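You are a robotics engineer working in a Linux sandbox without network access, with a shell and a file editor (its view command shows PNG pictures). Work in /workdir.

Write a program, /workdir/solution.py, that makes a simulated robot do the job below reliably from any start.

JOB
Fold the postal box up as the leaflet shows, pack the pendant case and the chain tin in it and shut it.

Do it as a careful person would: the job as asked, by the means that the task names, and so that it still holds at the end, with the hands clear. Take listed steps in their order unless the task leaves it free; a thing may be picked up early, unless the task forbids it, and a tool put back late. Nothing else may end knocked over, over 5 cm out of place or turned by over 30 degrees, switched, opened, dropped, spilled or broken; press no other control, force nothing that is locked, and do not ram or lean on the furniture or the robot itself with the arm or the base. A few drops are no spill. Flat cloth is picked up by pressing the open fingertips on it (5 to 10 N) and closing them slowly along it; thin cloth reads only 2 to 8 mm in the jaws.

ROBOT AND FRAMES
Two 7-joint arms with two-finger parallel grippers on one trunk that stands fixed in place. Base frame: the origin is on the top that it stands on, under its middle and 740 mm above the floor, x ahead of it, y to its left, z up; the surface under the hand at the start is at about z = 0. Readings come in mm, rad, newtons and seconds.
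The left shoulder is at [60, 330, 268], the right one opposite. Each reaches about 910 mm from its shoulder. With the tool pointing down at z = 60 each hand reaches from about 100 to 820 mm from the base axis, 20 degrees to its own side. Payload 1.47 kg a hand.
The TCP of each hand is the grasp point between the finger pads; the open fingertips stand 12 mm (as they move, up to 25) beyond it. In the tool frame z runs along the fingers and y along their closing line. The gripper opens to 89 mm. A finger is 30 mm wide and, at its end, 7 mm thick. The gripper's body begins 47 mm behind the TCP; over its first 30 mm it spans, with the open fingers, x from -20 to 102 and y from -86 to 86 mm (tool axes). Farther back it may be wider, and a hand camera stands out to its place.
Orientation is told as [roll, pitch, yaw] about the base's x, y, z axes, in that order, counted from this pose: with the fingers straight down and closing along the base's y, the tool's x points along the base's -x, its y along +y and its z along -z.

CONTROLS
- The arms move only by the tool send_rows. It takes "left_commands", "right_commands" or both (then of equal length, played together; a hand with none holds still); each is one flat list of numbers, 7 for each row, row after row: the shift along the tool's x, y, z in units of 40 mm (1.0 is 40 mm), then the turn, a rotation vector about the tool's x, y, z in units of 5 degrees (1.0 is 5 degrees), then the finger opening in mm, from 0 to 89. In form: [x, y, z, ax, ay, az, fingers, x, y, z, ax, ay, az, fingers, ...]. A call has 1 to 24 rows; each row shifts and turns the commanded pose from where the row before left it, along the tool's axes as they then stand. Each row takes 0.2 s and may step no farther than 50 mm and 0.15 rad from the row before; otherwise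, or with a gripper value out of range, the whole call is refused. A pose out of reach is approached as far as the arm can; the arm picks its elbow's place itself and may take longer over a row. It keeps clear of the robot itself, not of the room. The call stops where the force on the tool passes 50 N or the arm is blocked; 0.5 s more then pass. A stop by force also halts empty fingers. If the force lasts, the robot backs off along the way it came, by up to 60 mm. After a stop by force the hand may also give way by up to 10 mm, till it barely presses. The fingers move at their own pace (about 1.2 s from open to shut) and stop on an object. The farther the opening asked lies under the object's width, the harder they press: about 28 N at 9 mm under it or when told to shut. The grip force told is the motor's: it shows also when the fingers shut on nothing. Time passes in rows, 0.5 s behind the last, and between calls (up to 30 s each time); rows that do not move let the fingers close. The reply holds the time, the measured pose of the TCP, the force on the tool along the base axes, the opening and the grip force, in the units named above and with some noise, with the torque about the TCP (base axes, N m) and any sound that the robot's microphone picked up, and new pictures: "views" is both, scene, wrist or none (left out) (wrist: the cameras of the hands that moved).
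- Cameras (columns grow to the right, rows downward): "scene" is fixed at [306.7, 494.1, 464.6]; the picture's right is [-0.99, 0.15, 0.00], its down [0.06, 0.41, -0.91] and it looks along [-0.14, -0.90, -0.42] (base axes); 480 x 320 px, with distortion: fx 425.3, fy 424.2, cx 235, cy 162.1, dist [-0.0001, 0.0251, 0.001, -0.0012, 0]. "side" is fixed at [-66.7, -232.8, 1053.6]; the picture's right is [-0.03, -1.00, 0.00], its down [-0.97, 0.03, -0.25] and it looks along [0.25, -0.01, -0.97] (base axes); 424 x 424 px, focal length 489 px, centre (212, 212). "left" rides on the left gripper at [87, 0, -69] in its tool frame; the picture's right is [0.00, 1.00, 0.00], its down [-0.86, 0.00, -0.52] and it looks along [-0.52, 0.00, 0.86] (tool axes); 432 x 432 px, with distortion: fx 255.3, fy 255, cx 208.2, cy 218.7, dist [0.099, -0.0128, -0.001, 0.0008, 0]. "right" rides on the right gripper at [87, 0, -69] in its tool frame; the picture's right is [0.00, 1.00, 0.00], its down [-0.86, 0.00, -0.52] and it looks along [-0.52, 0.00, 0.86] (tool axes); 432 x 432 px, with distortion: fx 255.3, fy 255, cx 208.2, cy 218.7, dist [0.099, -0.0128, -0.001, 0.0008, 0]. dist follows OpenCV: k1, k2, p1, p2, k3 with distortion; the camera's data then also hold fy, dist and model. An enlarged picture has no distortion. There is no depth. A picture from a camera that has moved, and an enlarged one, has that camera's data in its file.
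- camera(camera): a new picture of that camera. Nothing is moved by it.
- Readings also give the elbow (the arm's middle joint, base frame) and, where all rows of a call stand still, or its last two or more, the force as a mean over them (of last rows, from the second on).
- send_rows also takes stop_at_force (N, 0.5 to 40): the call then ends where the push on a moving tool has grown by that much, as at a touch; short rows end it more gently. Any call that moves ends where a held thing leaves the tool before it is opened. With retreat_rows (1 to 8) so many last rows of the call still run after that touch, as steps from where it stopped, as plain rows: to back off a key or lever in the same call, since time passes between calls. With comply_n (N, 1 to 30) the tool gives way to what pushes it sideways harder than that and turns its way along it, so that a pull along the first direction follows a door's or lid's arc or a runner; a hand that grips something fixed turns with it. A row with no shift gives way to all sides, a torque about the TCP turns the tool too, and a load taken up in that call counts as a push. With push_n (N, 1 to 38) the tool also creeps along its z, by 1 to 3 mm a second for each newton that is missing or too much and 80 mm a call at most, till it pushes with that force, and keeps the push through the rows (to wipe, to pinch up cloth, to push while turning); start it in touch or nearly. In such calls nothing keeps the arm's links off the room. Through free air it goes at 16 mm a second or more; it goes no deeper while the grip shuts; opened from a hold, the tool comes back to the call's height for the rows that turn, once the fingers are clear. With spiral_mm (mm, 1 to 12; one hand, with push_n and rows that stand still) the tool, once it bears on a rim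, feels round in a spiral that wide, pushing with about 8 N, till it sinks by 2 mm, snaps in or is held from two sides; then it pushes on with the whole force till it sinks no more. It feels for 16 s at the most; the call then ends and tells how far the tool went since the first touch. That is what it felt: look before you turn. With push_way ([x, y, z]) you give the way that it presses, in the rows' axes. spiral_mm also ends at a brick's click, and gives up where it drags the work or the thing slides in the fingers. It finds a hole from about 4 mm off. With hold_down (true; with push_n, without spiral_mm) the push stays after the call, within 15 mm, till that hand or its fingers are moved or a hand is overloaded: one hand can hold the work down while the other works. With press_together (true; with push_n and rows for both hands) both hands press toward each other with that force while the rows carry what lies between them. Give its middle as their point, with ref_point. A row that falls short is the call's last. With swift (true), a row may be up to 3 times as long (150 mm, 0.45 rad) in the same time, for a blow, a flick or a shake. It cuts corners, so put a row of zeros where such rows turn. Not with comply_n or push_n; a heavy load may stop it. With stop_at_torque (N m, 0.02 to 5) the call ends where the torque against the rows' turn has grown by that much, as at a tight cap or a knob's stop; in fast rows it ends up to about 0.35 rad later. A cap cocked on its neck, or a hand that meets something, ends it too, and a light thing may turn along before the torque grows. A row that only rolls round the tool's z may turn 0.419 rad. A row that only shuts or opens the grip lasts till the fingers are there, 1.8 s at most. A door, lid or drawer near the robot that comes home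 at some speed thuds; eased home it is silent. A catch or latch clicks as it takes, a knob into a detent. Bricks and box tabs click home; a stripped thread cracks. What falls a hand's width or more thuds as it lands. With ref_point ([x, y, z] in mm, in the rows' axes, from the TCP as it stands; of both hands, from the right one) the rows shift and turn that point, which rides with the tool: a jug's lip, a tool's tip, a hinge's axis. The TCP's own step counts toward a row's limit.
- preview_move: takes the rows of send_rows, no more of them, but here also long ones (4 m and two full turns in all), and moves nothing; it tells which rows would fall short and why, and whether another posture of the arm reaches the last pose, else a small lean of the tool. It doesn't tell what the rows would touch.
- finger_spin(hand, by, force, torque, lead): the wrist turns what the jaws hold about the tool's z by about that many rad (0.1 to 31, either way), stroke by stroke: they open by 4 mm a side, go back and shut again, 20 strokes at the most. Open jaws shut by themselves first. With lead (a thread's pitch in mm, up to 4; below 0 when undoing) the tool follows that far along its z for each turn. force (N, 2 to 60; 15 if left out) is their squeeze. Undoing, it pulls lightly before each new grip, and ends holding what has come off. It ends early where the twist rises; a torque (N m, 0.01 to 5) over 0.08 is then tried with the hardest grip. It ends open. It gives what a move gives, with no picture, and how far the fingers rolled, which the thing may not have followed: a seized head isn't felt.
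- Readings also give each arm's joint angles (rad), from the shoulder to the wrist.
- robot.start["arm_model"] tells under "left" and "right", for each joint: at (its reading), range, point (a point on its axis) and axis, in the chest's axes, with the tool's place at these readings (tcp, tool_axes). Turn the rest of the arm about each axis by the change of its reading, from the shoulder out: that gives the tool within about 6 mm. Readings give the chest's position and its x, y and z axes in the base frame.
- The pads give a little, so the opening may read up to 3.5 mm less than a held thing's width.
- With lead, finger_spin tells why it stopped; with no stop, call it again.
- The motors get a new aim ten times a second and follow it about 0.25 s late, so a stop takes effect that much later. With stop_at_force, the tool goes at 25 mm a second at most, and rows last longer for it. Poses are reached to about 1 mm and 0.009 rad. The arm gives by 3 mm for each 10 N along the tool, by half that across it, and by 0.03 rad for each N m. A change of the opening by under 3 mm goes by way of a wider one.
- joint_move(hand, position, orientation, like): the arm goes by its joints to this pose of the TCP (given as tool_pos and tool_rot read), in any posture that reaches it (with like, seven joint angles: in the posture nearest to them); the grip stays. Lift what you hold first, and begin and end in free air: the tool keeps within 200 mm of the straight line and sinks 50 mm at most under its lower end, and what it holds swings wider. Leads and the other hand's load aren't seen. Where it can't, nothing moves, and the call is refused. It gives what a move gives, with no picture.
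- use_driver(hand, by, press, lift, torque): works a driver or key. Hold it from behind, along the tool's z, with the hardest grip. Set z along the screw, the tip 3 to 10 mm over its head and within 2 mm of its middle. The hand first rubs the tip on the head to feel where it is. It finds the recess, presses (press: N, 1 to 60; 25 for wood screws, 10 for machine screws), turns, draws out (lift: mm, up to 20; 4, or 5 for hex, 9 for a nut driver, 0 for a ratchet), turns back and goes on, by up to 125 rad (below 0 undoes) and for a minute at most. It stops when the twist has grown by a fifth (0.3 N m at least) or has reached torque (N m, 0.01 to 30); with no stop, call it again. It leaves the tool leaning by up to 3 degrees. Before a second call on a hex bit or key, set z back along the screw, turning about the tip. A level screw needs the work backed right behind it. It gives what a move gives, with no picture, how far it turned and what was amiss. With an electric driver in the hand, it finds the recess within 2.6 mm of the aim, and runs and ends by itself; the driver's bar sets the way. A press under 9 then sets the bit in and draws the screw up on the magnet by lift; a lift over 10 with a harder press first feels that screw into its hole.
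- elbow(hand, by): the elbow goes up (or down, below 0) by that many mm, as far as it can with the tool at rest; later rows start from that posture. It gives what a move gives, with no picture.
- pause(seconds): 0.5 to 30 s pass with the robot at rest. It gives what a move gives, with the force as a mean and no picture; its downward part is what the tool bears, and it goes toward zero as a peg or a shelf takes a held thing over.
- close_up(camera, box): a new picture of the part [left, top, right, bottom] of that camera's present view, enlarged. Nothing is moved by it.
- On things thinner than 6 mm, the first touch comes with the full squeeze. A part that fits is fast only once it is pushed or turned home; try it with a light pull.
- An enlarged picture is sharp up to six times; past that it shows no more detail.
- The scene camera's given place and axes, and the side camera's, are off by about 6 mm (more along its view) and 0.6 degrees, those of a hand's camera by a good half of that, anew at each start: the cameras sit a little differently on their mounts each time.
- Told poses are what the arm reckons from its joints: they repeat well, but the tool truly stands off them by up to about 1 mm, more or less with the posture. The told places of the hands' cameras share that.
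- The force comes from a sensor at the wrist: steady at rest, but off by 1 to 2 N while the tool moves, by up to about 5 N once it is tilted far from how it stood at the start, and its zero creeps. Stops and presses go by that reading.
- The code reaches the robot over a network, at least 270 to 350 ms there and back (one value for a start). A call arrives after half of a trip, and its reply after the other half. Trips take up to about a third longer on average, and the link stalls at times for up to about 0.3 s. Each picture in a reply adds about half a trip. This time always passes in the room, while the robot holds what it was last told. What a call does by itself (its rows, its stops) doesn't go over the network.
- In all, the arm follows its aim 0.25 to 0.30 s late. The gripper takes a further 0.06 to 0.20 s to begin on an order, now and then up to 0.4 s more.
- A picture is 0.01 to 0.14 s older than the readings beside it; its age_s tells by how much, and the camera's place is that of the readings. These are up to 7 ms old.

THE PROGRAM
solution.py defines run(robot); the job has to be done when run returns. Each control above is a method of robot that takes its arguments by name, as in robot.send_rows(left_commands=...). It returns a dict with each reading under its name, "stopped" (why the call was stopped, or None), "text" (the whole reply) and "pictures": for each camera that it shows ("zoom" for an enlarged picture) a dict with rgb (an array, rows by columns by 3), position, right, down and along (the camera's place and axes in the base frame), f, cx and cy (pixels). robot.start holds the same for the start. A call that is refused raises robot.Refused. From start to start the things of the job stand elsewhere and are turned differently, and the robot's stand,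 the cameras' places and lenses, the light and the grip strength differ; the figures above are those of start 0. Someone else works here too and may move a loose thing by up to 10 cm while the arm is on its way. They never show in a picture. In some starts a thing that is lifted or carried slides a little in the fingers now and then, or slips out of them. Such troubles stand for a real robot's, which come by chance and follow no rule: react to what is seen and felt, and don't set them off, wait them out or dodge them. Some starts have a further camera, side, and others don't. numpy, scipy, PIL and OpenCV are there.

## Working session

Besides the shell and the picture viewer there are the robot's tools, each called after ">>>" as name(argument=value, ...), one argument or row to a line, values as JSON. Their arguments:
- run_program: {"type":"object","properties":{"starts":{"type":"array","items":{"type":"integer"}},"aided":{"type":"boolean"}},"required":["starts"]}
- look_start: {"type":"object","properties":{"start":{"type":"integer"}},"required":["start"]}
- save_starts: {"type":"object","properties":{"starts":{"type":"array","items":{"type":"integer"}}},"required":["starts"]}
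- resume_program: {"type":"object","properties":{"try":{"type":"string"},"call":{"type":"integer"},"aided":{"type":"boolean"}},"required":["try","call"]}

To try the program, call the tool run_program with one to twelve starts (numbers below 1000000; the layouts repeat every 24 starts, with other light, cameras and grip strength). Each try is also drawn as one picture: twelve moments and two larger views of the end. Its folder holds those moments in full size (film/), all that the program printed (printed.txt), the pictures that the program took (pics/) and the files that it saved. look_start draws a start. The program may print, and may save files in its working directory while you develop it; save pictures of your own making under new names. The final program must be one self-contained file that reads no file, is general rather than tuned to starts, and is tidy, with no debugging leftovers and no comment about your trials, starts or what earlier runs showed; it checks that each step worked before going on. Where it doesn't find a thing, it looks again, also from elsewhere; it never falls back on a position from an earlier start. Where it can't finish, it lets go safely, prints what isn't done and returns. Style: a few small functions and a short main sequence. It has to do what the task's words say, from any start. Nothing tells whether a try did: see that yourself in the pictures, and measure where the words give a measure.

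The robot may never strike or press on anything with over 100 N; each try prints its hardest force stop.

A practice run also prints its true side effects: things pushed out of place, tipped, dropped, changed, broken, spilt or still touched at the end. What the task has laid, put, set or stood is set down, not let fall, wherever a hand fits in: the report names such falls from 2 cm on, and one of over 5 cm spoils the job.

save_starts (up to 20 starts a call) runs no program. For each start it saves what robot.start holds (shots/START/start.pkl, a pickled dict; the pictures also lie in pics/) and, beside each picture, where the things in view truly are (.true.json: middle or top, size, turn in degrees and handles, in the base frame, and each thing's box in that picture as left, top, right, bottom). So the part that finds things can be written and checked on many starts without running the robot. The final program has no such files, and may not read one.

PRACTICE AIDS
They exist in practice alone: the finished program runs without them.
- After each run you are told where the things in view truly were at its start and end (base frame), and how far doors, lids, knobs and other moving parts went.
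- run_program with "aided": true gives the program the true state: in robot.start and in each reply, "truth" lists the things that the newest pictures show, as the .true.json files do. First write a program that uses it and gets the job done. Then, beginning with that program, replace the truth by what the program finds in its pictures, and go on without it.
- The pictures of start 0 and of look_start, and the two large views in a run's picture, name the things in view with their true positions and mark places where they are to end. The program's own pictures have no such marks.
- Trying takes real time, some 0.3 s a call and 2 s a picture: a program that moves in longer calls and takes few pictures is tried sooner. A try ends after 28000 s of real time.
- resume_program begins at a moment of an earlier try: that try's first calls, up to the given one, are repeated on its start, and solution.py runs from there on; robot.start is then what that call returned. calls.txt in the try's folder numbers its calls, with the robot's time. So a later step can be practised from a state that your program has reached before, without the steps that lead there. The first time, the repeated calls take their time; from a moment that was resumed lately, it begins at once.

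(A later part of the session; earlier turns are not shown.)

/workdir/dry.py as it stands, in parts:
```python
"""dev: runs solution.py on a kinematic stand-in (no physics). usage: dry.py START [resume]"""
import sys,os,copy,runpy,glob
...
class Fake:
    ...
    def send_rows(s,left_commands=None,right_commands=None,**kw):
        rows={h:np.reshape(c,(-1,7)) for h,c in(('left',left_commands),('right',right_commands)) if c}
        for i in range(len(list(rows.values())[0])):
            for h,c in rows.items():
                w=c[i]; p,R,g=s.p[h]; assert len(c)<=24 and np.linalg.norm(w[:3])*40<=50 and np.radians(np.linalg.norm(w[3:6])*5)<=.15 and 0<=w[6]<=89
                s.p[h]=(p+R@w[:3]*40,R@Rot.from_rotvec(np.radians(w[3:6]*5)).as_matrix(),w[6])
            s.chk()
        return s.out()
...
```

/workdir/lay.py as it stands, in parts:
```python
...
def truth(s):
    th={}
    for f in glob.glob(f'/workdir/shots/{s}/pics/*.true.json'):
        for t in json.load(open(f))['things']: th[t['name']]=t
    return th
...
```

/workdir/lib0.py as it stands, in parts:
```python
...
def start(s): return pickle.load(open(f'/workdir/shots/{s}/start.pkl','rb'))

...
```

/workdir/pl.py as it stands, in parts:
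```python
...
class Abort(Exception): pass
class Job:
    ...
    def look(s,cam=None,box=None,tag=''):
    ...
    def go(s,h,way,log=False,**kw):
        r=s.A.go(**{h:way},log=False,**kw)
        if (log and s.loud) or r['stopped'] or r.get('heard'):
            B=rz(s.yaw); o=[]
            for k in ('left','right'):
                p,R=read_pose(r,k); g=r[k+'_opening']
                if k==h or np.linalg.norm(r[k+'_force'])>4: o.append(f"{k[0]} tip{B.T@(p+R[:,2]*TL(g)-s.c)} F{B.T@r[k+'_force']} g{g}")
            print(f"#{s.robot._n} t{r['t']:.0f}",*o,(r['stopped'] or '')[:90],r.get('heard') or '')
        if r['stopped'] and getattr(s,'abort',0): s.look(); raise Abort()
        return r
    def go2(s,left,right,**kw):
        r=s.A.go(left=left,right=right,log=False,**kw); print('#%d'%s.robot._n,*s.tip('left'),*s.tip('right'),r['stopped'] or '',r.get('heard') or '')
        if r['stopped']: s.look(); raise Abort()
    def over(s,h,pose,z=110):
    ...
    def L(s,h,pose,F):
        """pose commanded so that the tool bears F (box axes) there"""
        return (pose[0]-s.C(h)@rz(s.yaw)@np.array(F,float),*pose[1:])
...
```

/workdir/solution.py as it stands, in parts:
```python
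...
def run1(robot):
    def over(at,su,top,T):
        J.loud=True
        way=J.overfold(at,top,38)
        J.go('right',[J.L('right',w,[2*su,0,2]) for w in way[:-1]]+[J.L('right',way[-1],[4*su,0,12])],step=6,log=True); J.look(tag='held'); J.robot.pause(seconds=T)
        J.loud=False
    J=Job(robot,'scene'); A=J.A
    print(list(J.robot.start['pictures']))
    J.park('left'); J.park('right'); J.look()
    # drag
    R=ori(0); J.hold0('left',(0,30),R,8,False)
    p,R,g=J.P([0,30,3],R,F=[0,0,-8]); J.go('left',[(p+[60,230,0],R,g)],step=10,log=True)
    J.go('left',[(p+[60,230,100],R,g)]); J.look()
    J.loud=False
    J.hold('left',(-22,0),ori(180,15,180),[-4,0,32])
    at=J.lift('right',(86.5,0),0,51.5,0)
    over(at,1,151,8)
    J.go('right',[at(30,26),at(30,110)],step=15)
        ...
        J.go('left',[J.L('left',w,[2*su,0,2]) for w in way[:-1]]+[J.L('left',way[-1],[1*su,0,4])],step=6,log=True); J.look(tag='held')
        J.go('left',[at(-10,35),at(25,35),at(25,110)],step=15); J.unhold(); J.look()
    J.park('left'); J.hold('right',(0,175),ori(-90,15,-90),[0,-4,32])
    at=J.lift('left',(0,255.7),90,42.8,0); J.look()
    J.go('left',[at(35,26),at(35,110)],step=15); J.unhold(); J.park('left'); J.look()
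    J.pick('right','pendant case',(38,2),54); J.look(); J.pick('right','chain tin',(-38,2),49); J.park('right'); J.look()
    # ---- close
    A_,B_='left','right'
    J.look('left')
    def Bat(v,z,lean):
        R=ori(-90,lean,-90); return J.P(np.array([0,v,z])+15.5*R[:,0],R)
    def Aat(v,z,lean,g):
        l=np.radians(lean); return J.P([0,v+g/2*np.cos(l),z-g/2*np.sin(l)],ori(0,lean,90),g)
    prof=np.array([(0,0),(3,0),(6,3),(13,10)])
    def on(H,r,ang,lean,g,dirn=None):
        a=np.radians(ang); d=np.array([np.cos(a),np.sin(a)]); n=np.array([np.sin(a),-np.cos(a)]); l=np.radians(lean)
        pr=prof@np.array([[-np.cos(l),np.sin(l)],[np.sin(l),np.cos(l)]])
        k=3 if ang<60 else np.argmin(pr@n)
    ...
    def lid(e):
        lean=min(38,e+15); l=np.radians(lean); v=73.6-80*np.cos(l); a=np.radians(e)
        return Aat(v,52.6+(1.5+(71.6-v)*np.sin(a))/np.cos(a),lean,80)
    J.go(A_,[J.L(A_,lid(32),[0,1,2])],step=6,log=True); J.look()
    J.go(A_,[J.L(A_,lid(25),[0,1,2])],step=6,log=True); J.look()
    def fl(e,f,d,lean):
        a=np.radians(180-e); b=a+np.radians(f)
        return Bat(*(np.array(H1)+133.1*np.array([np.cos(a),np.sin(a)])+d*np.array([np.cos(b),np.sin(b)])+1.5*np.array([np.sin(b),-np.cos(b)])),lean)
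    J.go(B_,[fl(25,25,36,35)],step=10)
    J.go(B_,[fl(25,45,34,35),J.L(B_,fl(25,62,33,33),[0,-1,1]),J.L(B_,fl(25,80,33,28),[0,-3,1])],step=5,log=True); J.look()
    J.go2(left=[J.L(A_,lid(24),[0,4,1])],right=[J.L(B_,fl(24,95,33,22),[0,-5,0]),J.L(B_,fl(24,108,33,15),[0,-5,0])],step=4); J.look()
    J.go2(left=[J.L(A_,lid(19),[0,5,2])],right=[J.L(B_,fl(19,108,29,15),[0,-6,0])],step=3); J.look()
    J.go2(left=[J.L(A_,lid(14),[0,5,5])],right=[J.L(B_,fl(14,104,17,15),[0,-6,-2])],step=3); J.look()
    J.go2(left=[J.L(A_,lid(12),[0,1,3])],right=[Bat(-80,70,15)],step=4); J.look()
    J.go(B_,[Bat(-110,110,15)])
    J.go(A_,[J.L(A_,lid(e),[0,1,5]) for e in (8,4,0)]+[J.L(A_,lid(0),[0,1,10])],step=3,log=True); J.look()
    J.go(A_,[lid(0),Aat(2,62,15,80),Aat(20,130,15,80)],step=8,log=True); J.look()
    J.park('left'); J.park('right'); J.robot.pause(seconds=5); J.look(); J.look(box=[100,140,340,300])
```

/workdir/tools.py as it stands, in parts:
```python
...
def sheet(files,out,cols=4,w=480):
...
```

>>> resume_program(
  try="028_start19",
  call=284,
  aided=true,
)

```text
start 19: the program ran to its end; ended at 674 s after 45 calls; force stops 0; side effects: post box lid is still touched; picture: runs/030_start19/film.png
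truly, at the start (base frame, mm): postal box middle [247.0, -236.0, 2.0], turned 24.0 degrees; pendant case middle [55.0, -698.0, 19.0], turned -161.0 degrees; postal box inside top [247.0, -235.0, 3.0], turned 24.0 degrees; chain tin middle [25.0, -609.0, 18.0], turned -161.0 degrees; postal box right back ear middle [311.0, -103.0, 2.0], turned to 0.0 degrees (shut 90.0, open 0.0); postal box right side middle [350.0, -192.0, 2.0], turned to -0.0 degrees (shut 90.0, open 0.0); postal box right lid wing middle [263.0, -20.0, 2.0], turned to 0.0 degrees (shut 90.0, open 0.0); order board middle [40.0, -654.0, 5.0], turned -161.0 degrees; postal box right front ear middle [389.0, -281.0, 2.0], turned to -0.0 degrees (shut 90.0, open 0.0); postal box back wall middle [209.0, -147.0, 2.0], turned to -0.0 degrees (shut 90.0, open 0.0); postal box lid middle [172.0, -63.0, 2.0], turned to 0.0 degrees (shut 90.0, open 0.0); postal box leaflet middle [561.0, -379.0, 133.0], turned -98.0 degrees; postal box lid flap middle [137.0, 17.0, 2.0], turned to 0.0 degrees (shut 90.0, open 0.0); postal box front wall middle [286.0, -326.0, 2.0], turned to -0.0 degrees (shut 90.0, open 0.0); postal box wall top middle [298.0, -352.0, 2.0], turned to -0.0 degrees (shut 90.0, open 0.0); polishing cloth middle [336.0, 296.0, 17.0], its own corners [[271.0, 356.0, 12.0], [249.0, 283.0, 10.0], [399.0, 276.0, 1.0], [387.0, 393.0, 1.0]], 25% lying open
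truly, at the end (base frame, mm): postal box middle [322.0, -145.0, 2.0], turned 0.0 degrees; pendant case middle [362.0, -143.0, 13.0], turned -91.0 degrees; postal box inside top [322.0, -143.0, 3.0], turned 0.0 degrees; chain tin middle [286.0, -142.0, 12.0], turned -91.0 degrees; postal box lid flap middle [322.0, -204.0, 59.0], turned to 95.3 degrees (shut 90.0, open 0.0); postal box wall top middle [322.0, -213.0, 53.0], turned to 89.0 degrees (shut 90.0, open 0.0); postal box lid middle [322.0, -137.0, 66.0], turned to 79.9 degrees (shut 90.0, open 0.0); postal box back wall middle [323.0, -72.0, 27.0], turned to 88.4 degrees (shut 90.0, open 0.0); postal box front wall middle [322.0, -216.0, 27.0], turned to 89.4 degrees (shut 90.0, open 0.0); postal box inner wall middle [322.0, -209.0, 28.0], turned to 90.2 degrees (shut 90.0, open 0.0); postal box left back ear middle [264.0, -76.0, 27.0], turned to 89.5 degrees (shut 90.0, open 0.0); postal box right back ear middle [381.0, -76.0, 27.0], turned to 89.5 degrees (shut 90.0, open 0.0); postal box left lid wing middle [240.0, -143.0, 48.0], turned to 87.8 degrees (shut 90.0, open 0.0); postal box right lid wing middle [405.0, -144.0, 48.0], turned to 89.3 degrees (shut 90.0, open 0.0); postal box left side middle [236.0, -144.0, 27.0], turned to 89.5 degrees (shut 90.0, open 0.0); postal box right side middle [409.0, -145.0, 27.0], turned to 89.9 degrees (shut 90.0, open 0.0)
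truly, parts that move: postal box right back ear turns from 90 (shut) to 0 (open) degrees: 0 at the start, 0 to 90 on the way, 89.5 at the end; postal box right side turns from 90 (shut) to 0 (open) degrees: -0 at the start, -0 to 89.9 on the way, 89.9 at the end; postal box right lid wing turns from 90 (shut) to 0 (open) degrees: 0 at the start, 0 to 90 on the way, 89.3 at the end; postal box right front ear turns from 90 (shut) to 0 (open) degrees: -0 at the start, -0 to -0 on the way, -0 at the end; postal box back wall turns from 90 (shut) to 0 (open) degrees: -0 at the start, -0 to 90.5 on the way, 88.4 at the end; postal box lid turns from 90 (shut) to 0 (open) degrees: 0 at the start, -7.5 to 79.9 on the way, 79.9 at the end; postal box lid flap turns from 90 (shut) to 0 (open) degrees: 0 at the start, 0 to 114.9 on the way, 95.3 at the end; postal box front wall turns from 90 (shut) to 0 (open) degrees: -0 at the start, -0 to 90.5 on the way, 89.4 at the end
 rlw=90
#297 t624 l tip[ 83.3  94.3 131.6] F[ 1.6  3.3 -1. ] g3.2 r tip[ -0.8 -54.4  62. ] F[-1.  -1.7 19.1] g0.0  
  [298]  [ 320.6 -137.6] -0.4 tilt 0 bw=77 lbe=89 llw=84 lid=-8 flap=46 rbe=89 rlw=89
#299 t627 l tip[ 82.3 157.7 100.5] F[ 1.1 -0.4 -0.4] g3.2 r tip[ -0.9 -54.1  62. ] F[-0.7 -2.1 19.4] g0.0  
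  [302]  [ 320.6 -137.6] -0.4 tilt 0 bw=29 lbe=84 flap=46 rbe=85 rlw=90
#305 t640 l tip[  0.2 255.3  45.3] F[-0.7  0.6  1.5] g80.0 r tip[ -0.9 -54.   62. ] F[-0.8 -0.7 19.4] g0.0  
  [306]  [ 320.6 -137.6] -0.4 tilt 0 lbe=84 llw=84 lid=1 flap=48 rbe=85 rlw=90
#307 t644 l tip[ -0.1 170.9 116.5] F[-0.5  0.5  0.9] g80.0 r tip[ -0.9 -54.1  61.9] F[-0.6 -0.8 19.4] g0.0  
  [308]  [ 320.6 -137.6] -0.4 tilt 0 bw=65 lbe=88 llw=84 lid=5 flap=46 rbe=88 rlw=90
#309 t648 l tip[ -0.2  66.8 124.9] F[-1.1  1.6  1.1] g80.0 r tip[ -0.9 -54.4  62. ] F[-0.6 -2.2 19.6] g0.0  
  [310]  [ 320.6 -137.6] -0.4 tilt 0 bw=90 lbe=90 llw=84 lid=21 flap=46 rbe=90 rlw=90
#311 t651 l tip[ 0.3 41.9 88.9] F[-0.4  0.6  2.9] g80.3 r tip[ -0.8 -54.   61.9] F[-0.7 -0.9 19.1] g0.0  
  [312]  [ 320.6 -137.6] -0.4 tilt 0 bw=90 lbe=90 llw=86 lid=46 flap=46 rbe=90 rlw=90
#313 t655 r tip[  -0.8 -132.6  116.3] F[-0.3 -0.6  0.3] g0.0  
  [314]  [ 320.6 -137.6] -0.4 tilt 0 bw=90 lbe=90 llw=86 lid=46 flap=46 rbe=90 rlw=90
#315 t658 l tip[-0.2 41.4 67.9] F[-0.   0.4  3.3] g80.6  
  [316]  [ 320.6 -137.6] -0.4 tilt 0 bw=90 lbe=90 llw=88 lid=57 flap=46 rbe=90 rlw=90
#317 t659 l tip[-1.  41.3 58.2] F[-1.4  0.7  3. ] g80.3  
  [318]  [ 320.6 -137.4] -0.4 tilt 0 bw=90 lbe=90 llw=88 lid=64 flap=46 rbe=90 rlw=90
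#320 t664 r tip[ -0.6 -81.8  75.7] F[ 0.3 -2.   1.3] g0.0  
  [321]  [ 320.6 -136.2] -0.6 tilt 0 bw=88 lbe=90 llw=88 lid=68 flap=75 rbe=90 rlw=90
#322 [-1.1 41.5 57.7] [-1.1  3.5  1.4] [ -0.4 -68.6  70.1] [ 0.1 -3.   1.4]  
  [323]  [ 320.6 -136.8] -0.6 tilt 0 bw=86 lbe=89 llw=88 lid=71 flap=103 rbe=89 rlw=90
#324 [ 0.2 37.  54.7] [-0.1  2.3  2.2] [ -0.3 -69.9  62.5] [-0.4 -2.3  0. ]  
  [325]  [ 321.4 -142.4] -0.4 tilt 0 bw=86 lbe=89 llw=88 lid=74 flap=112 rbe=89 rlw=89
#326 [-1.4 37.3 53.1] [-1.1  4.3  6.9] [  0.4 -72.3  64.2] [-0.9 -3.   0.5]  
  [327]  [ 321.4 -142.6] -0.4 tilt 0 bw=89 lbe=90 llw=88 lid=75 flap=103 rbe=90 rlw=89
#328 [-0.2 38.3 49.7] [0.1 1.  2. ] [  0.9 -77.6  65.9] [-0.3 -0.2  0.3] stopped in row 4 (left hand): the held thing left the tool; the commanded pose is now the measured one 
  [329]  [ 322.4 -144.6] -0.4 tilt 0 bw=88 lbe=90 llw=88 lid=80 flap=95 rbe=90 rlw=89
aborted
```

```bash
cd /workdir; cut -c1-150 runs/030*/printed.txt | head -30
```

```text
resume check 585.7 None []
!! posture 93 left [1.1, -0.4, -0.04, 2.81, 0.17, 0.5, 2.62]
  [284]  [ 320.7 -136.1] 0.1 tilt 0 fw=89 iw=91 lbe=84 lfe=90 llw=84 ls=90 rbe=85 rfe=90 rs=90 wt=88
  [285]  [ 319.7 -136.9] 0.1 tilt 0 fw=89 iw=91 lbe=84 lfe=90 llw=84 ls=90 flap=46 rbe=85 rs=90 wt=88
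#289 t606 r tip[ -0.2 -54.5  61.8] F[-0.8 -0.5 19.4] g0.0  
#293 t614 l tip[ 82.3 202.5  16.8] F[-0.8  0.   1.2] g35.8 r tip[ -0.2 -54.4  61.8] F[-1.  -0.4 19.3] g0.0  
#294 t616 l tip[ 82.4 202.6  16.6] F[-0.5 -0.2  1.1] g2.9 r tip[ -0.2 -54.4  61.8] F[-0.9 -0.4 19.7] g0.0  
#295 t619 l tip[ 83.1 181.8  78.8] F[ 0.9  6.6 -0.8] g3.2 r tip[ -0.3 -56.   61.9] F[-1.4 -4.7 19.8] g0.0  
  [296]  [ 320.2 -137.2] 0.0 tilt 2 bw=25 lbe=84 llw=84 lid=-1 flap=46 rbe=85 rlw=90
#297 t624 l tip[ 83.3  94.3 131.6] F[ 1.6  3.3 -1. ] g3.2 r tip[ -0.8 -54.4  62. ] F[-1.  -1.7 19.1] g0.0  
  [298]  [ 320.6 -137.6] -0.4 tilt 0 bw=77 lbe=89 llw=84 lid=-8 flap=46 rbe=89 rlw=89
#299 t627 l tip[ 82.3 157.7 100.5] F[ 1.1 -0.4 -0.4] g3.2 r tip[ -0.9 -54.1  62. ] F[-0.7 -2.1 19.4] g0.0  
  [302]  [ 320.6 -137.6] -0.4 tilt 0 bw=29 lbe=84 flap=46 rbe=85 rlw=90
#305 t640 l tip[  0.2 255.3  45.3] F[-0.7  0.6  1.5] g80.0 r tip[ -0.9 -54.   62. ] F[-0.8 -0.7 19.4] g0.0  
  [306]  [ 320.6 -137.6] -0.4 tilt 0 lbe=84 llw=84 lid=1 flap=48 rbe=85 rlw=90
#307 t644 l tip[ -0.1 170.9 116.5] F[-0.5  0.5  0.9] g80.0 r tip[ -0.9 -54.1  61.9] F[-0.6 -0.8 19.4] g0.0  
  [308]  [ 320.6 -137.6] -0.4 tilt 0 bw=65 lbe=88 llw=84 lid=5 flap=46 rbe=88 rlw=90
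#309 t648 l tip[ -0.2  66.8 124.9] F[-1.1  1.6  1.1] g80.0 r tip[ -0.9 -54.4  62. ] F[-0.6 -2.2 19.6] g0.0  
  [310]  [ 320.6 -137.6] -0.4 tilt 0 bw=90 lbe=90 llw=84 lid=21 flap=46 rbe=90 rlw=90
#311 t651 l tip[ 0.3 41.9 88.9] F[-0.4  0.6  2.9] g80.3 r tip[ -0.8 -54.   61.9] F[-0.7 -0.9 19.1] g0.0  
  [312]  [ 320.6 -137.6] -0.4 tilt 0 bw=90 lbe=90 llw=86 lid=46 flap=46 rbe=90 rlw=90
#313 t655 r tip[  -0.8 -132.6  116.3] F[-0.3 -0.6  0.3] g0.0  
  [314]  [ 320.6 -137.6] -0.4 tilt 0 bw=90 lbe=90 llw=86 lid=46 flap=46 rbe=90 rlw=90
#315 t658 l tip[-0.2 41.4 67.9] F[-0.   0.4  3.3] g80.6  
  [316]  [ 320.6 -137.6] -0.4 tilt 0 bw=90 lbe=90 llw=88 lid=57 flap=46 rbe=90 rlw=90
#317 t659 l tip[-1.  41.3 58.2] F[-1.4  0.7  3. ] g80.3  
  [318]  [ 320.6 -137.4] -0.4 tilt 0 bw=90 lbe=90 llw=88 lid=64 flap=46 rbe=90 rlw=90
#320 t664 r tip[ -0.6 -81.8  75.7] F[ 0.3 -2.   1.3] g0.0  
  [321]  [ 320.6 -136.2] -0.6 tilt 0 bw=88 lbe=90 llw=88 lid=68 flap=75 rbe=90 rlw=90
#322 [-1.1 41.5 57.7] [-1.1  3.5  1.4] [ -0.4 -68.6  70.1] [ 0.1 -3.   1.4]  
```

```bash
cd /workdir
python - <<'E'
p=open('pl.py').read()
p=p.replace("        if r['stopped'] and getattr(s,'abort',0): s.look(); raise Abort()","        if r['stopped'] and getattr(s,'abort',0):\n            if 'held thing' in r['stopped']: return s.go(h,way[-1:],log,**kw)\n            s.look(); raise Abort()")
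p=p.replace("        if r['stopped']: s.look(); raise Abort()","        if r['stopped'] and 'held thing' in r['stopped']: return s.go2(left[-1:],right[-1:],**kw)\n        if r['stopped']: s.look(); raise Abort()")
open('pl.py','w').write(p)
s=open('solution.py').read()
s=s.replace("lid(24),[0,4,1]","lid(24),[0,2,1]").replace("[0,-5,0]","[0,-3,0]").replace("lid(19),[0,5,2]","lid(19),[0,2.5,2]").replace("[0,-6,0]","[0,-3,0]").replace("lid(14),[0,5,5]","lid(14),[0,2.5,4]").replace("[0,-6,-2]","[0,-3,0]").replace("J.L(A_,lid(12),[0,1,3])","J.L(A_,lid(12),[0,0,3])")
s=s.replace("J.robot.pause(seconds=5); J.look();","J.look(); J.robot.pause(seconds=20); J.look();").replace("J.look()\n    S=on","J.look('left')\n    S=on")
open('solution.py','w').write(s)
E
python dry.py 19 r 2>&1 | grep -E '!!|dry ok|Error|line' | cut -c1-150
```

```text
!! posture 93 left [1.1, -0.4, -0.04, 2.81, 0.17, 0.5, 2.62]
dry ok 58
```

```bash
cd /workdir; python -c "
from tools import *
p=sorted(glob.glob('runs/030*/pics/*.png'))
sheet([p[i] for i in (3,5,7,10,13,16)],'v/s.png',3,480)"
```

```text
(no output)
```

View /workdir/v/s.png

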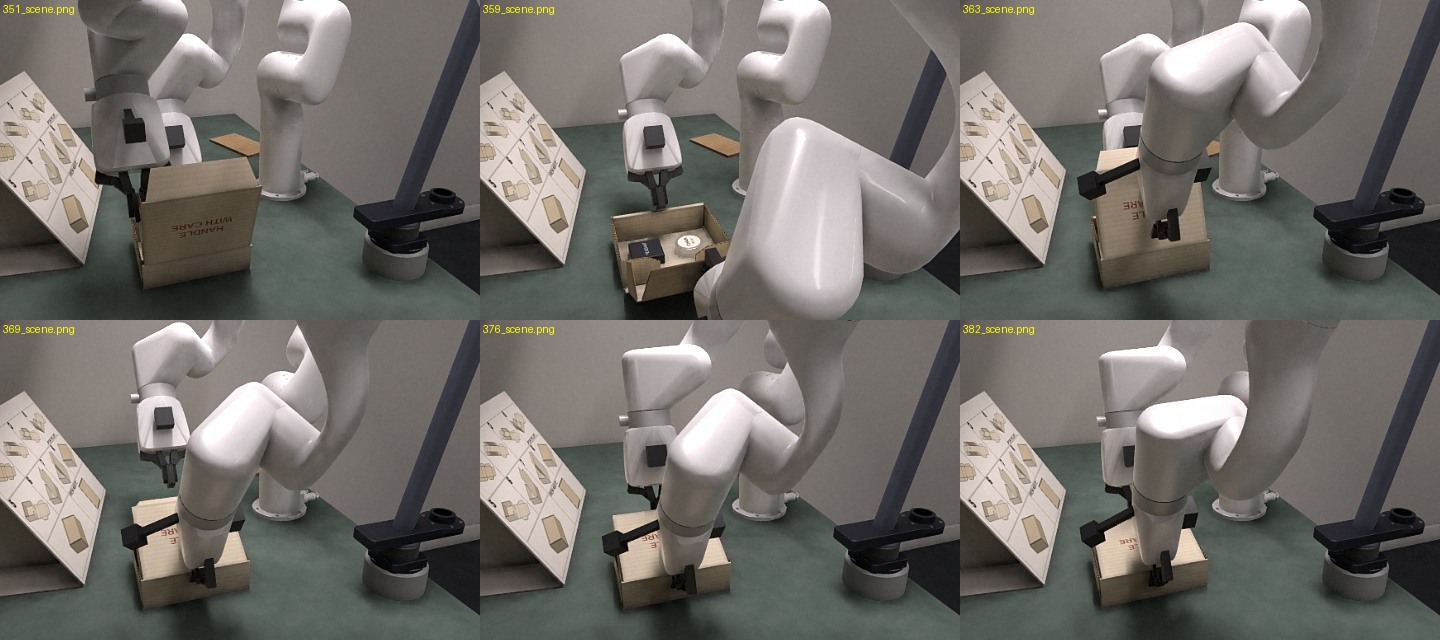

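>>> resume_program(
  try="028_start19",
  call=284,
  aided=true,
)

```text
start 19: the program ran to its end; ended at 713 s after 58 calls; force stops 0; side effects: none; picture: runs/031_start19/film.png
truly, at the start (base frame, mm): postal box middle [247.0, -236.0, 2.0], turned 24.0 degrees; pendant case middle [55.0, -698.0, 19.0], turned -161.0 degrees; postal box inside top [247.0, -235.0, 3.0], turned 24.0 degrees; chain tin middle [25.0, -609.0, 18.0], turned -161.0 degrees; postal box right back ear middle [311.0, -103.0, 2.0], turned to 0.0 degrees (shut 90.0, open 0.0); postal box right side middle [350.0, -192.0, 2.0], turned to -0.0 degrees (shut 90.0, open 0.0); postal box right lid wing middle [263.0, -20.0, 2.0], turned to 0.0 degrees (shut 90.0, open 0.0); order board middle [40.0, -654.0, 5.0], turned -161.0 degrees; postal box right front ear middle [389.0, -281.0, 2.0], turned to -0.0 degrees (shut 90.0, open 0.0); postal box back wall middle [209.0, -147.0, 2.0], turned to -0.0 degrees (shut 90.0, open 0.0); postal box lid middle [172.0, -63.0, 2.0], turned to 0.0 degrees (shut 90.0, open 0.0); postal box leaflet middle [561.0, -379.0, 133.0], turned -98.0 degrees; postal box lid flap middle [137.0, 17.0, 2.0], turned to 0.0 degrees (shut 90.0, open 0.0); postal box front wall middle [286.0, -326.0, 2.0], turned to -0.0 degrees (shut 90.0, open 0.0); postal box wall top middle [298.0, -352.0, 2.0], turned to -0.0 degrees (shut 90.0, open 0.0); polishing cloth middle [336.0, 296.0, 17.0], its own corners [[271.0, 356.0, 12.0], [249.0, 283.0, 10.0], [399.0, 276.0, 1.0], [387.0, 393.0, 1.0]], 25% lying open
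truly, at the end (base frame, mm): postal box middle [323.0, -148.0, 2.0], turned 1.0 degrees; pendant case middle [362.0, -145.0, 13.0], turned -89.0 degrees; postal box inside top [323.0, -147.0, 3.0], turned 1.0 degrees; chain tin middle [287.0, -145.0, 12.0], turned -90.0 degrees; polishing cloth middle [365.0, 314.0, 18.0], its own corners [[286.0, 363.0, 27.0], [278.0, 285.0, 15.0], [433.0, 313.0, 1.0], [381.0, 419.0, 1.0]], 25% lying open; postal box wall top middle [324.0, -217.0, 53.0], turned to 88.7 degrees (shut 90.0, open 0.0); postal box front wall middle [325.0, -220.0, 27.0], turned to 89.4 degrees (shut 90.0, open 0.0); postal box inner wall middle [324.0, -213.0, 28.0], turned to 90.5 degrees (shut 90.0, open 0.0); postal box lid flap middle [324.0, -208.0, 26.0], turned to 85.0 degrees (shut 90.0, open 0.0); postal box right front ear middle [382.0, -216.0, 27.0], turned to 89.6 degrees (shut 90.0, open 0.0); postal box leaflet middle [561.0, -379.0, 133.0], turned -98.0 degrees; postal box lid middle [323.0, -141.0, 50.0], turned to 94.8 degrees (shut 90.0, open 0.0); postal box left side middle [237.0, -150.0, 27.0], turned to 89.7 degrees (shut 90.0, open 0.0); postal box left lid wing middle [240.0, -145.0, 30.0], turned to 88.0 degrees (shut 90.0, open 0.0); postal box right side middle [410.0, -147.0, 27.0], turned to 89.9 degrees (shut 90.0, open 0.0); postal box right lid wing middle [405.0, -142.0, 30.0], turned to 89.1 degrees (shut 90.0, open 0.0)
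truly, parts that move: postal box right back ear turns from 90 (shut) to 0 (open) degrees: 0 at the start, 0 to 90 on the way, 89.5 at the end; postal box right side turns from 90 (shut) to 0 (open) degrees: -0 at the start, -0 to 89.9 on the way, 89.9 at the end; postal box right lid wing turns from 90 (shut) to 0 (open) degrees: 0 at the start, 0 to 90.2 on the way, 89.1 at the end; postal box right front ear turns from 90 (shut) to 0 (open) degrees: -0 at the start, -0 to 90 on the way, 89.6 at the end; postal box back wall turns from 90 (shut) to 0 (open) degrees: -0 at the start, -0 to 90.5 on the way, 87.8 at the end; postal box lid turns from 90 (shut) to 0 (open) degrees: 0 at the start, -7.6 to 94.8 on the way, 94.8 at the end; postal box lid flap turns from 90 (shut) to 0 (open) degrees: 0 at the start, 0 to 109.5 on the way, 85 at the end; postal box front wall turns from 90 (shut) to 0 (open) degrees: -0 at the start, -0 to 90.5 on the way, 89.4 at the end
=84 flap=46 rbe=85 rlw=90
#305 t640 l tip[  0.3 255.7  45.2] F[-0.7  0.2  1.3] g80.0 r tip[ -0.6 -54.5  62. ] F[-0.7 -1.1 20.3] g0.0  
  [306]  [ 321.2 -137.1] -0.7 tilt 0 lbe=84 llw=84 lid=1 flap=48 rlw=90
#307 t643 l tip[ -0.2 171.2 116.3] F[-0.5  0.2  0.7] g80.0 r tip[ -0.6 -54.4  61.9] F[-0.8 -1.5 20.3] g0.0  
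  [308]  [ 321.2 -137. ] -0.7 tilt 0 bw=65 lbe=88 llw=84 lid=5 flap=46 rlw=90
#309 t647 l tip[  0.   66.8 124.6] F[-0.4  1.8  1.3] g80.0 r tip[ -0.6 -55.   61.9] F[-0.9 -2.3 20.3] g0.0  
  [310]  [ 321.1 -137. ] -0.8 tilt 1 bw=90 lbe=90 llw=84 lid=21 flap=46 rbe=90 rlw=90
#311 t650 l tip[-0.  41.7 87.7] F[-0.7  0.5  2.8] g80.3 r tip[ -0.5 -54.5  61.9] F[-0.7 -1.2 19.7] g0.0  
  [312]  [ 321.4 -136.7] -0.4 tilt 0 bw=90 lbe=90 llw=86 lid=46 flap=46 rbe=90 rlw=90
#313 t655 r tip[  -0.  -132.5  115.9] F[-0.1 -0.6  0.2] g0.0  
  [314]  [ 321.4 -137. ] -0.6 tilt 0 bw=90 lbe=90 llw=86 lid=46 flap=46 rbe=90 rlw=90
#315 t657 l tip[-0.6 40.9 67.4] F[-0.5  0.2  3. ] g80.3  
  [316]  [ 321.4 -136.8] -0.6 tilt 0 bw=90 lbe=90 llw=88 lid=57 flap=46 rbe=90 rlw=90
#317 t659 l tip[-1.  40.6 57.6] F[-0.9 -0.1  3.3] g80.6  
  [318]  [ 321.2 -136.8] -0.7 tilt 0 bw=90 lbe=90 llw=88 lid=65 flap=46 rbe=90 rlw=90
#320 t663 r tip[ -0.3 -81.7  74.4] F[-0.4 -2.   1.8] g0.0  
  [321]  [ 321.1 -136. ] -0.8 tilt 0 bw=88 lbe=90 llw=88 lid=68 flap=75 rbe=90 rlw=90
#322 [-0.4 41.6 57. ] [-0.7  3.1  1.3] [  0.2 -69.3  70.1] [ 0.1 -3.4  1.6]  
  [323]  [ 321.6 -136.9] -0.5 tilt 0 bw=85 lbe=89 llw=88 lid=72 flap=101 rbe=89 rlw=89
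#324 [-0.3 38.4 53.5] [-0.5  3.9  2.6] [ -0.3 -70.7  62. ] [ 0.  -3.8  0. ]  
  [325]  [ 322.1 -139.7] 0.1 tilt 0 bw=86 lbe=89 llw=88 lid=75 flap=106 rbe=89 rlw=89
#326 [-0.5 38.4 50.3] [0.  3.2 4.1] [  0.1 -74.1  63.3] [-0.4 -4.3  0.2]  
  [327]  [ 322.6 -140.3] 0.4 tilt 0 bw=86 lbe=89 llw=88 lid=81 flap=93 rbe=89 rlw=89
#328 [-1.1 38.1 49.6] [-0.3  0.5  1.2] [  0.4 -94.7  65.8] [-0.3  0.2  0.6]  
  [329]  [ 323.1 -143.2] 0.7 tilt 0 bw=86 lbe=89 llw=88 lid=82 flap=93 rbe=89 rlw=89
#331 t678 l tip[-2.  34.9 39.3] F[-1.3 -0.3  3.3] g81.3  
  [332]  [ 323.4 -148.4] 1.1 tilt 0 bw=88 lbe=90 llw=88 lid=95 flap=85 rbe=90 rlw=89
#333 t682 l tip[ -0.2  58.3 119.5] F[-0.5  0.4  0.5] g80.3  
  [334]  [ 323.4 -148.4] 1.1 tilt 0 bw=88 lbe=90 llw=88 lid=95 flap=85 rbe=90 rlw=89
  [339]  [ 323.4 -148.4] 1.1 tilt 0 llw=88 lid=95 flap=85 rlw=89
  [341]  [ 323.4 -148.4] 1.1 tilt 0 llw=88 lid=95 flap=85 rlw=89
  [342]  [ 323.4 -148.4] 1.1 tilt 0 llw=88 lid=95 flap=85 rlw=89
```

```bash
cd /workdir; python -c "
from tools import *
p=sorted(glob.glob('runs/031*/pics/*.png'))
sheet(p[-1:],'v/s.png',1,640)"
```

```text
(no output)
```

View /workdir/v/s.png

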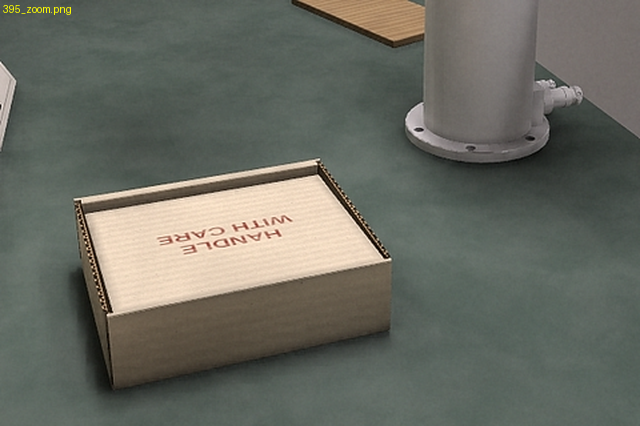

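```bash
cd /workdir; cp solution.py proto19.py
python lay.py; python - <<'E'
import sys; sys.path.insert(0,'/workdir')
import lay,numpy as np
from lib0 import *
for s in range(24):
    t=lay.truth(s); st=start(s); f=lambda n:(*np.round(t[n]['centre'][:2]).astype(int).tolist(),int(t[n].get('yaw',0))) if n in t else None
    oth=[(n,np.round(v.get('centre',v.get('top'))).astype(int).tolist()) for n,v in t.items() if not n.startswith(('postal','order','pendant','chain'))]
    print(s,'box',f('postal box'),'brd',f('order board'),'leaf',f('postal box leaflet'),oth,'side' in st['pictures'],np.round(st['left_tool_pos']).astype(int).tolist(),np.round(st['right_tool_pos']).astype(int).tolist())
E
```

```text
0 box (124, -169, -100) brd (223, -469, -18) leaf (576, -161, -87) [] True [388, -48, 339] [69, -730, 236]
1 box (145, 158, -79) brd (199, -64, -101) leaf (581, 172, -93) [] True [377, 448, 343] [554, 9, 246]
2 box (138, 157, 114) brd (151, 512, 99) leaf None [] True [69, 730, 342] [463, 15, 338]
3 box (176, 117, -77) brd (215, -154, 121) leaf (573, 54, -94) [] True [457, 194, 297] [369, -130, 334]
4 box (172, 146, -87) brd (258, -97, 68) leaf (595, 167, -90) [] True [384, 259, 316] [490, -56, 266]
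5 box (176, 151, -62) brd (245, -208, 158) leaf (570, 59, -89) [] True [356, 164, 331] [433, -163, 234]
6 box (125, 140, -89) brd (172, -135, -78) leaf (550, 91, -87) [] True [361, 289, 343] [377, -103, 293]
7 box (186, 140, -54) brd (173, -149, -168) leaf (601, 235, -94) [] True [542, 310, 243] [451, -104, 269]
8 box (193, 130, -55) brd (242, -124, -64) leaf (580, 154, -85) [] True [449, 249, 325] [365, -142, 323]
9 box (160, 141, -114) brd (213, -222, -76) leaf (588, -12, -88) [] True [436, 153, 267] [422, -190, 286]
10 box (207, 289, -1) brd (180, -49, -92) leaf (573, 122, -86) [('polishing cloth', [336, 796, 17])] True [428, 476, 250] [462, 13, 292]
11 box (231, 139, -20) brd (173, -181, -89) leaf (571, 47, -95) [] True [394, 243, 270] [444, -129, 259]
12 box (132, 172, -98) brd (195, -161, -75) leaf (587, 235, -84) [] True [360, 291, 335] [381, -90, 334]
13 box (145, 136, 75) brd (179, 490, -36) leaf None [] True [68, 731, 343] [385, 72, 310]
14 box (248, 96, 56) brd (227, -233, -110) leaf (570, 175, -91) [] True [463, 12, 308] [454, -381, 250]
15 box (150, 135, -94) brd (185, -159, -123) leaf (603, 85, -89) [] True [448, 115, 246] [396, -239, 297]
16 box (139, 140, -78) brd (259, -166, 150) leaf (603, 127, -93) [] True [354, 166, 324] [436, -156, 261]
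17 box (178, 119, -61) brd (262, -242, -21) leaf (617, 131, -90) [] True [382, 85, 330] [422, -191, 310]
18 box (146, 158, -64) brd (219, -174, -169) leaf (600, 138, -93) [] True [382, 262, 314] [447, -117, 284]
19 box (247, -236, 24) brd (40, -654, -161) leaf (561, -379, -98) [('polishing cloth', [336, 296, 17])] True [460, -43, 243] [186, -710, 303]
20 box (94, -184, 89) brd (126, 151, 9) leaf None [] True [441, 141, 251] [451, -338, 253]
21 box (69, 164, -71) brd (203, -122, -15) leaf (534, 173, -87) [] True [467, 299, 267] [441, -142, 245]
22 box (168, 151, -90) brd (131, -167, 75) leaf (574, 122, -100) [] True [377, 267, 298] [381, -91, 329]
23 box (166, 152, -56) brd (231, -240, 28) leaf (595, 187, -95) [] True [415, 206, 288] [364, -146, 325]
```

View /workdir/v/s.png

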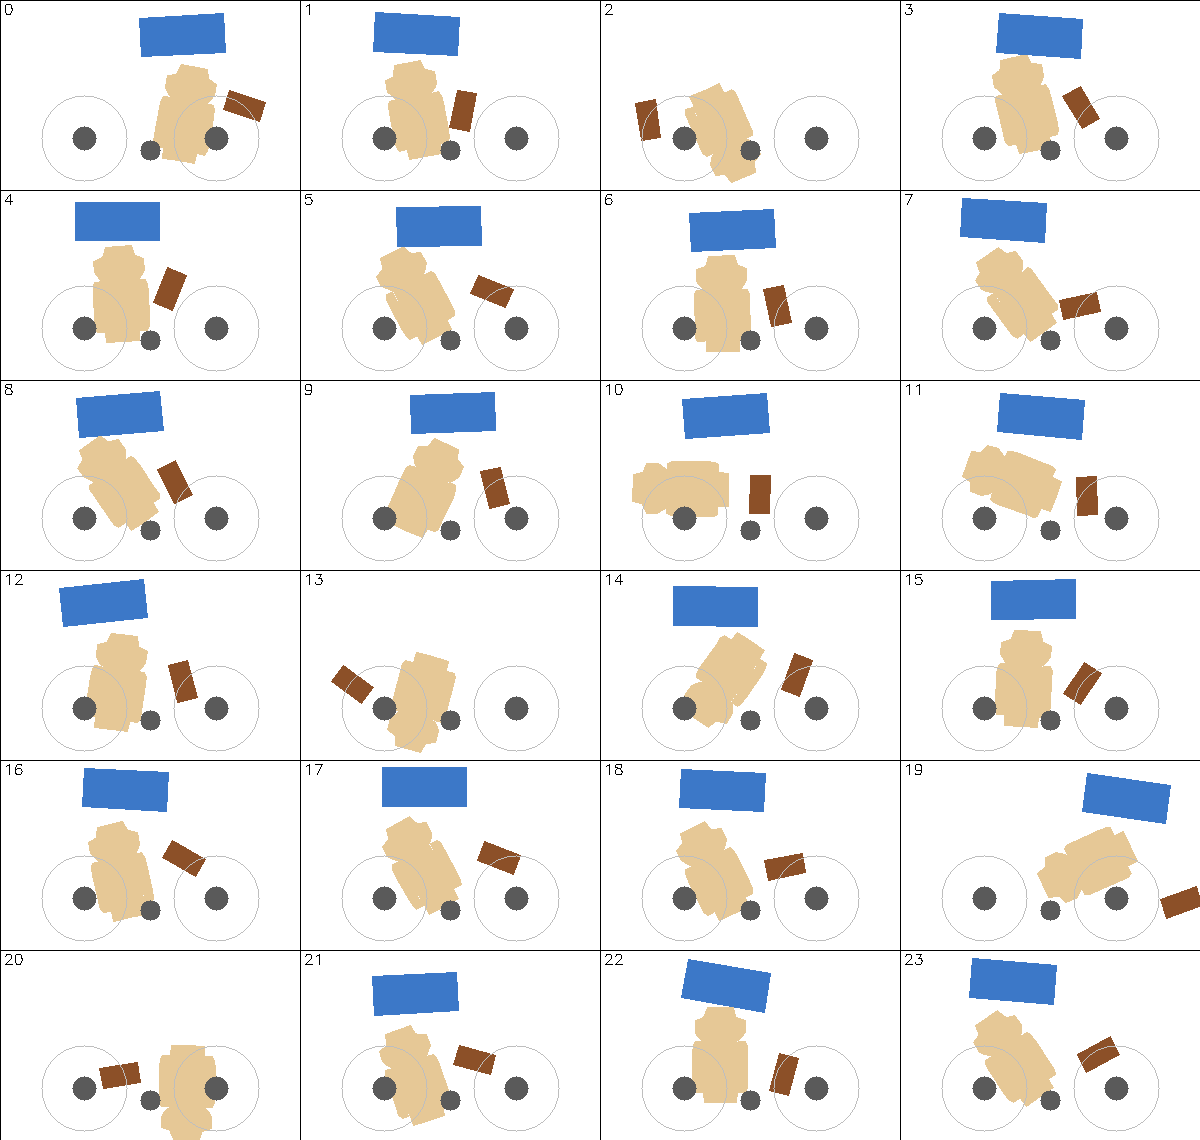

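```bash
cd /workdir; cat > solution.py <<'E'
import sys,time
sys.path.insert(0,'/workdir')
import lib0
def run(robot):
    t=time.time(); print('begin',time.strftime('%H:%M:%S'))
    for k in range(3): robot.pause(seconds=10)
    print('paused',time.time()-t); t=time.time()
    for k in range(3): robot.send_rows(left_commands=[0,0,-.05,0,0,0,80]*12+[0,0,.05,0,0,0,80]*12,views='none')
    print('rows 16s',time.time()-t); t=time.time()
    for k in range(3): robot.camera(camera='left')
    print('3 pics',time.time()-t,time.strftime('%H:%M:%S'))
E
```

```text
(no output)
```

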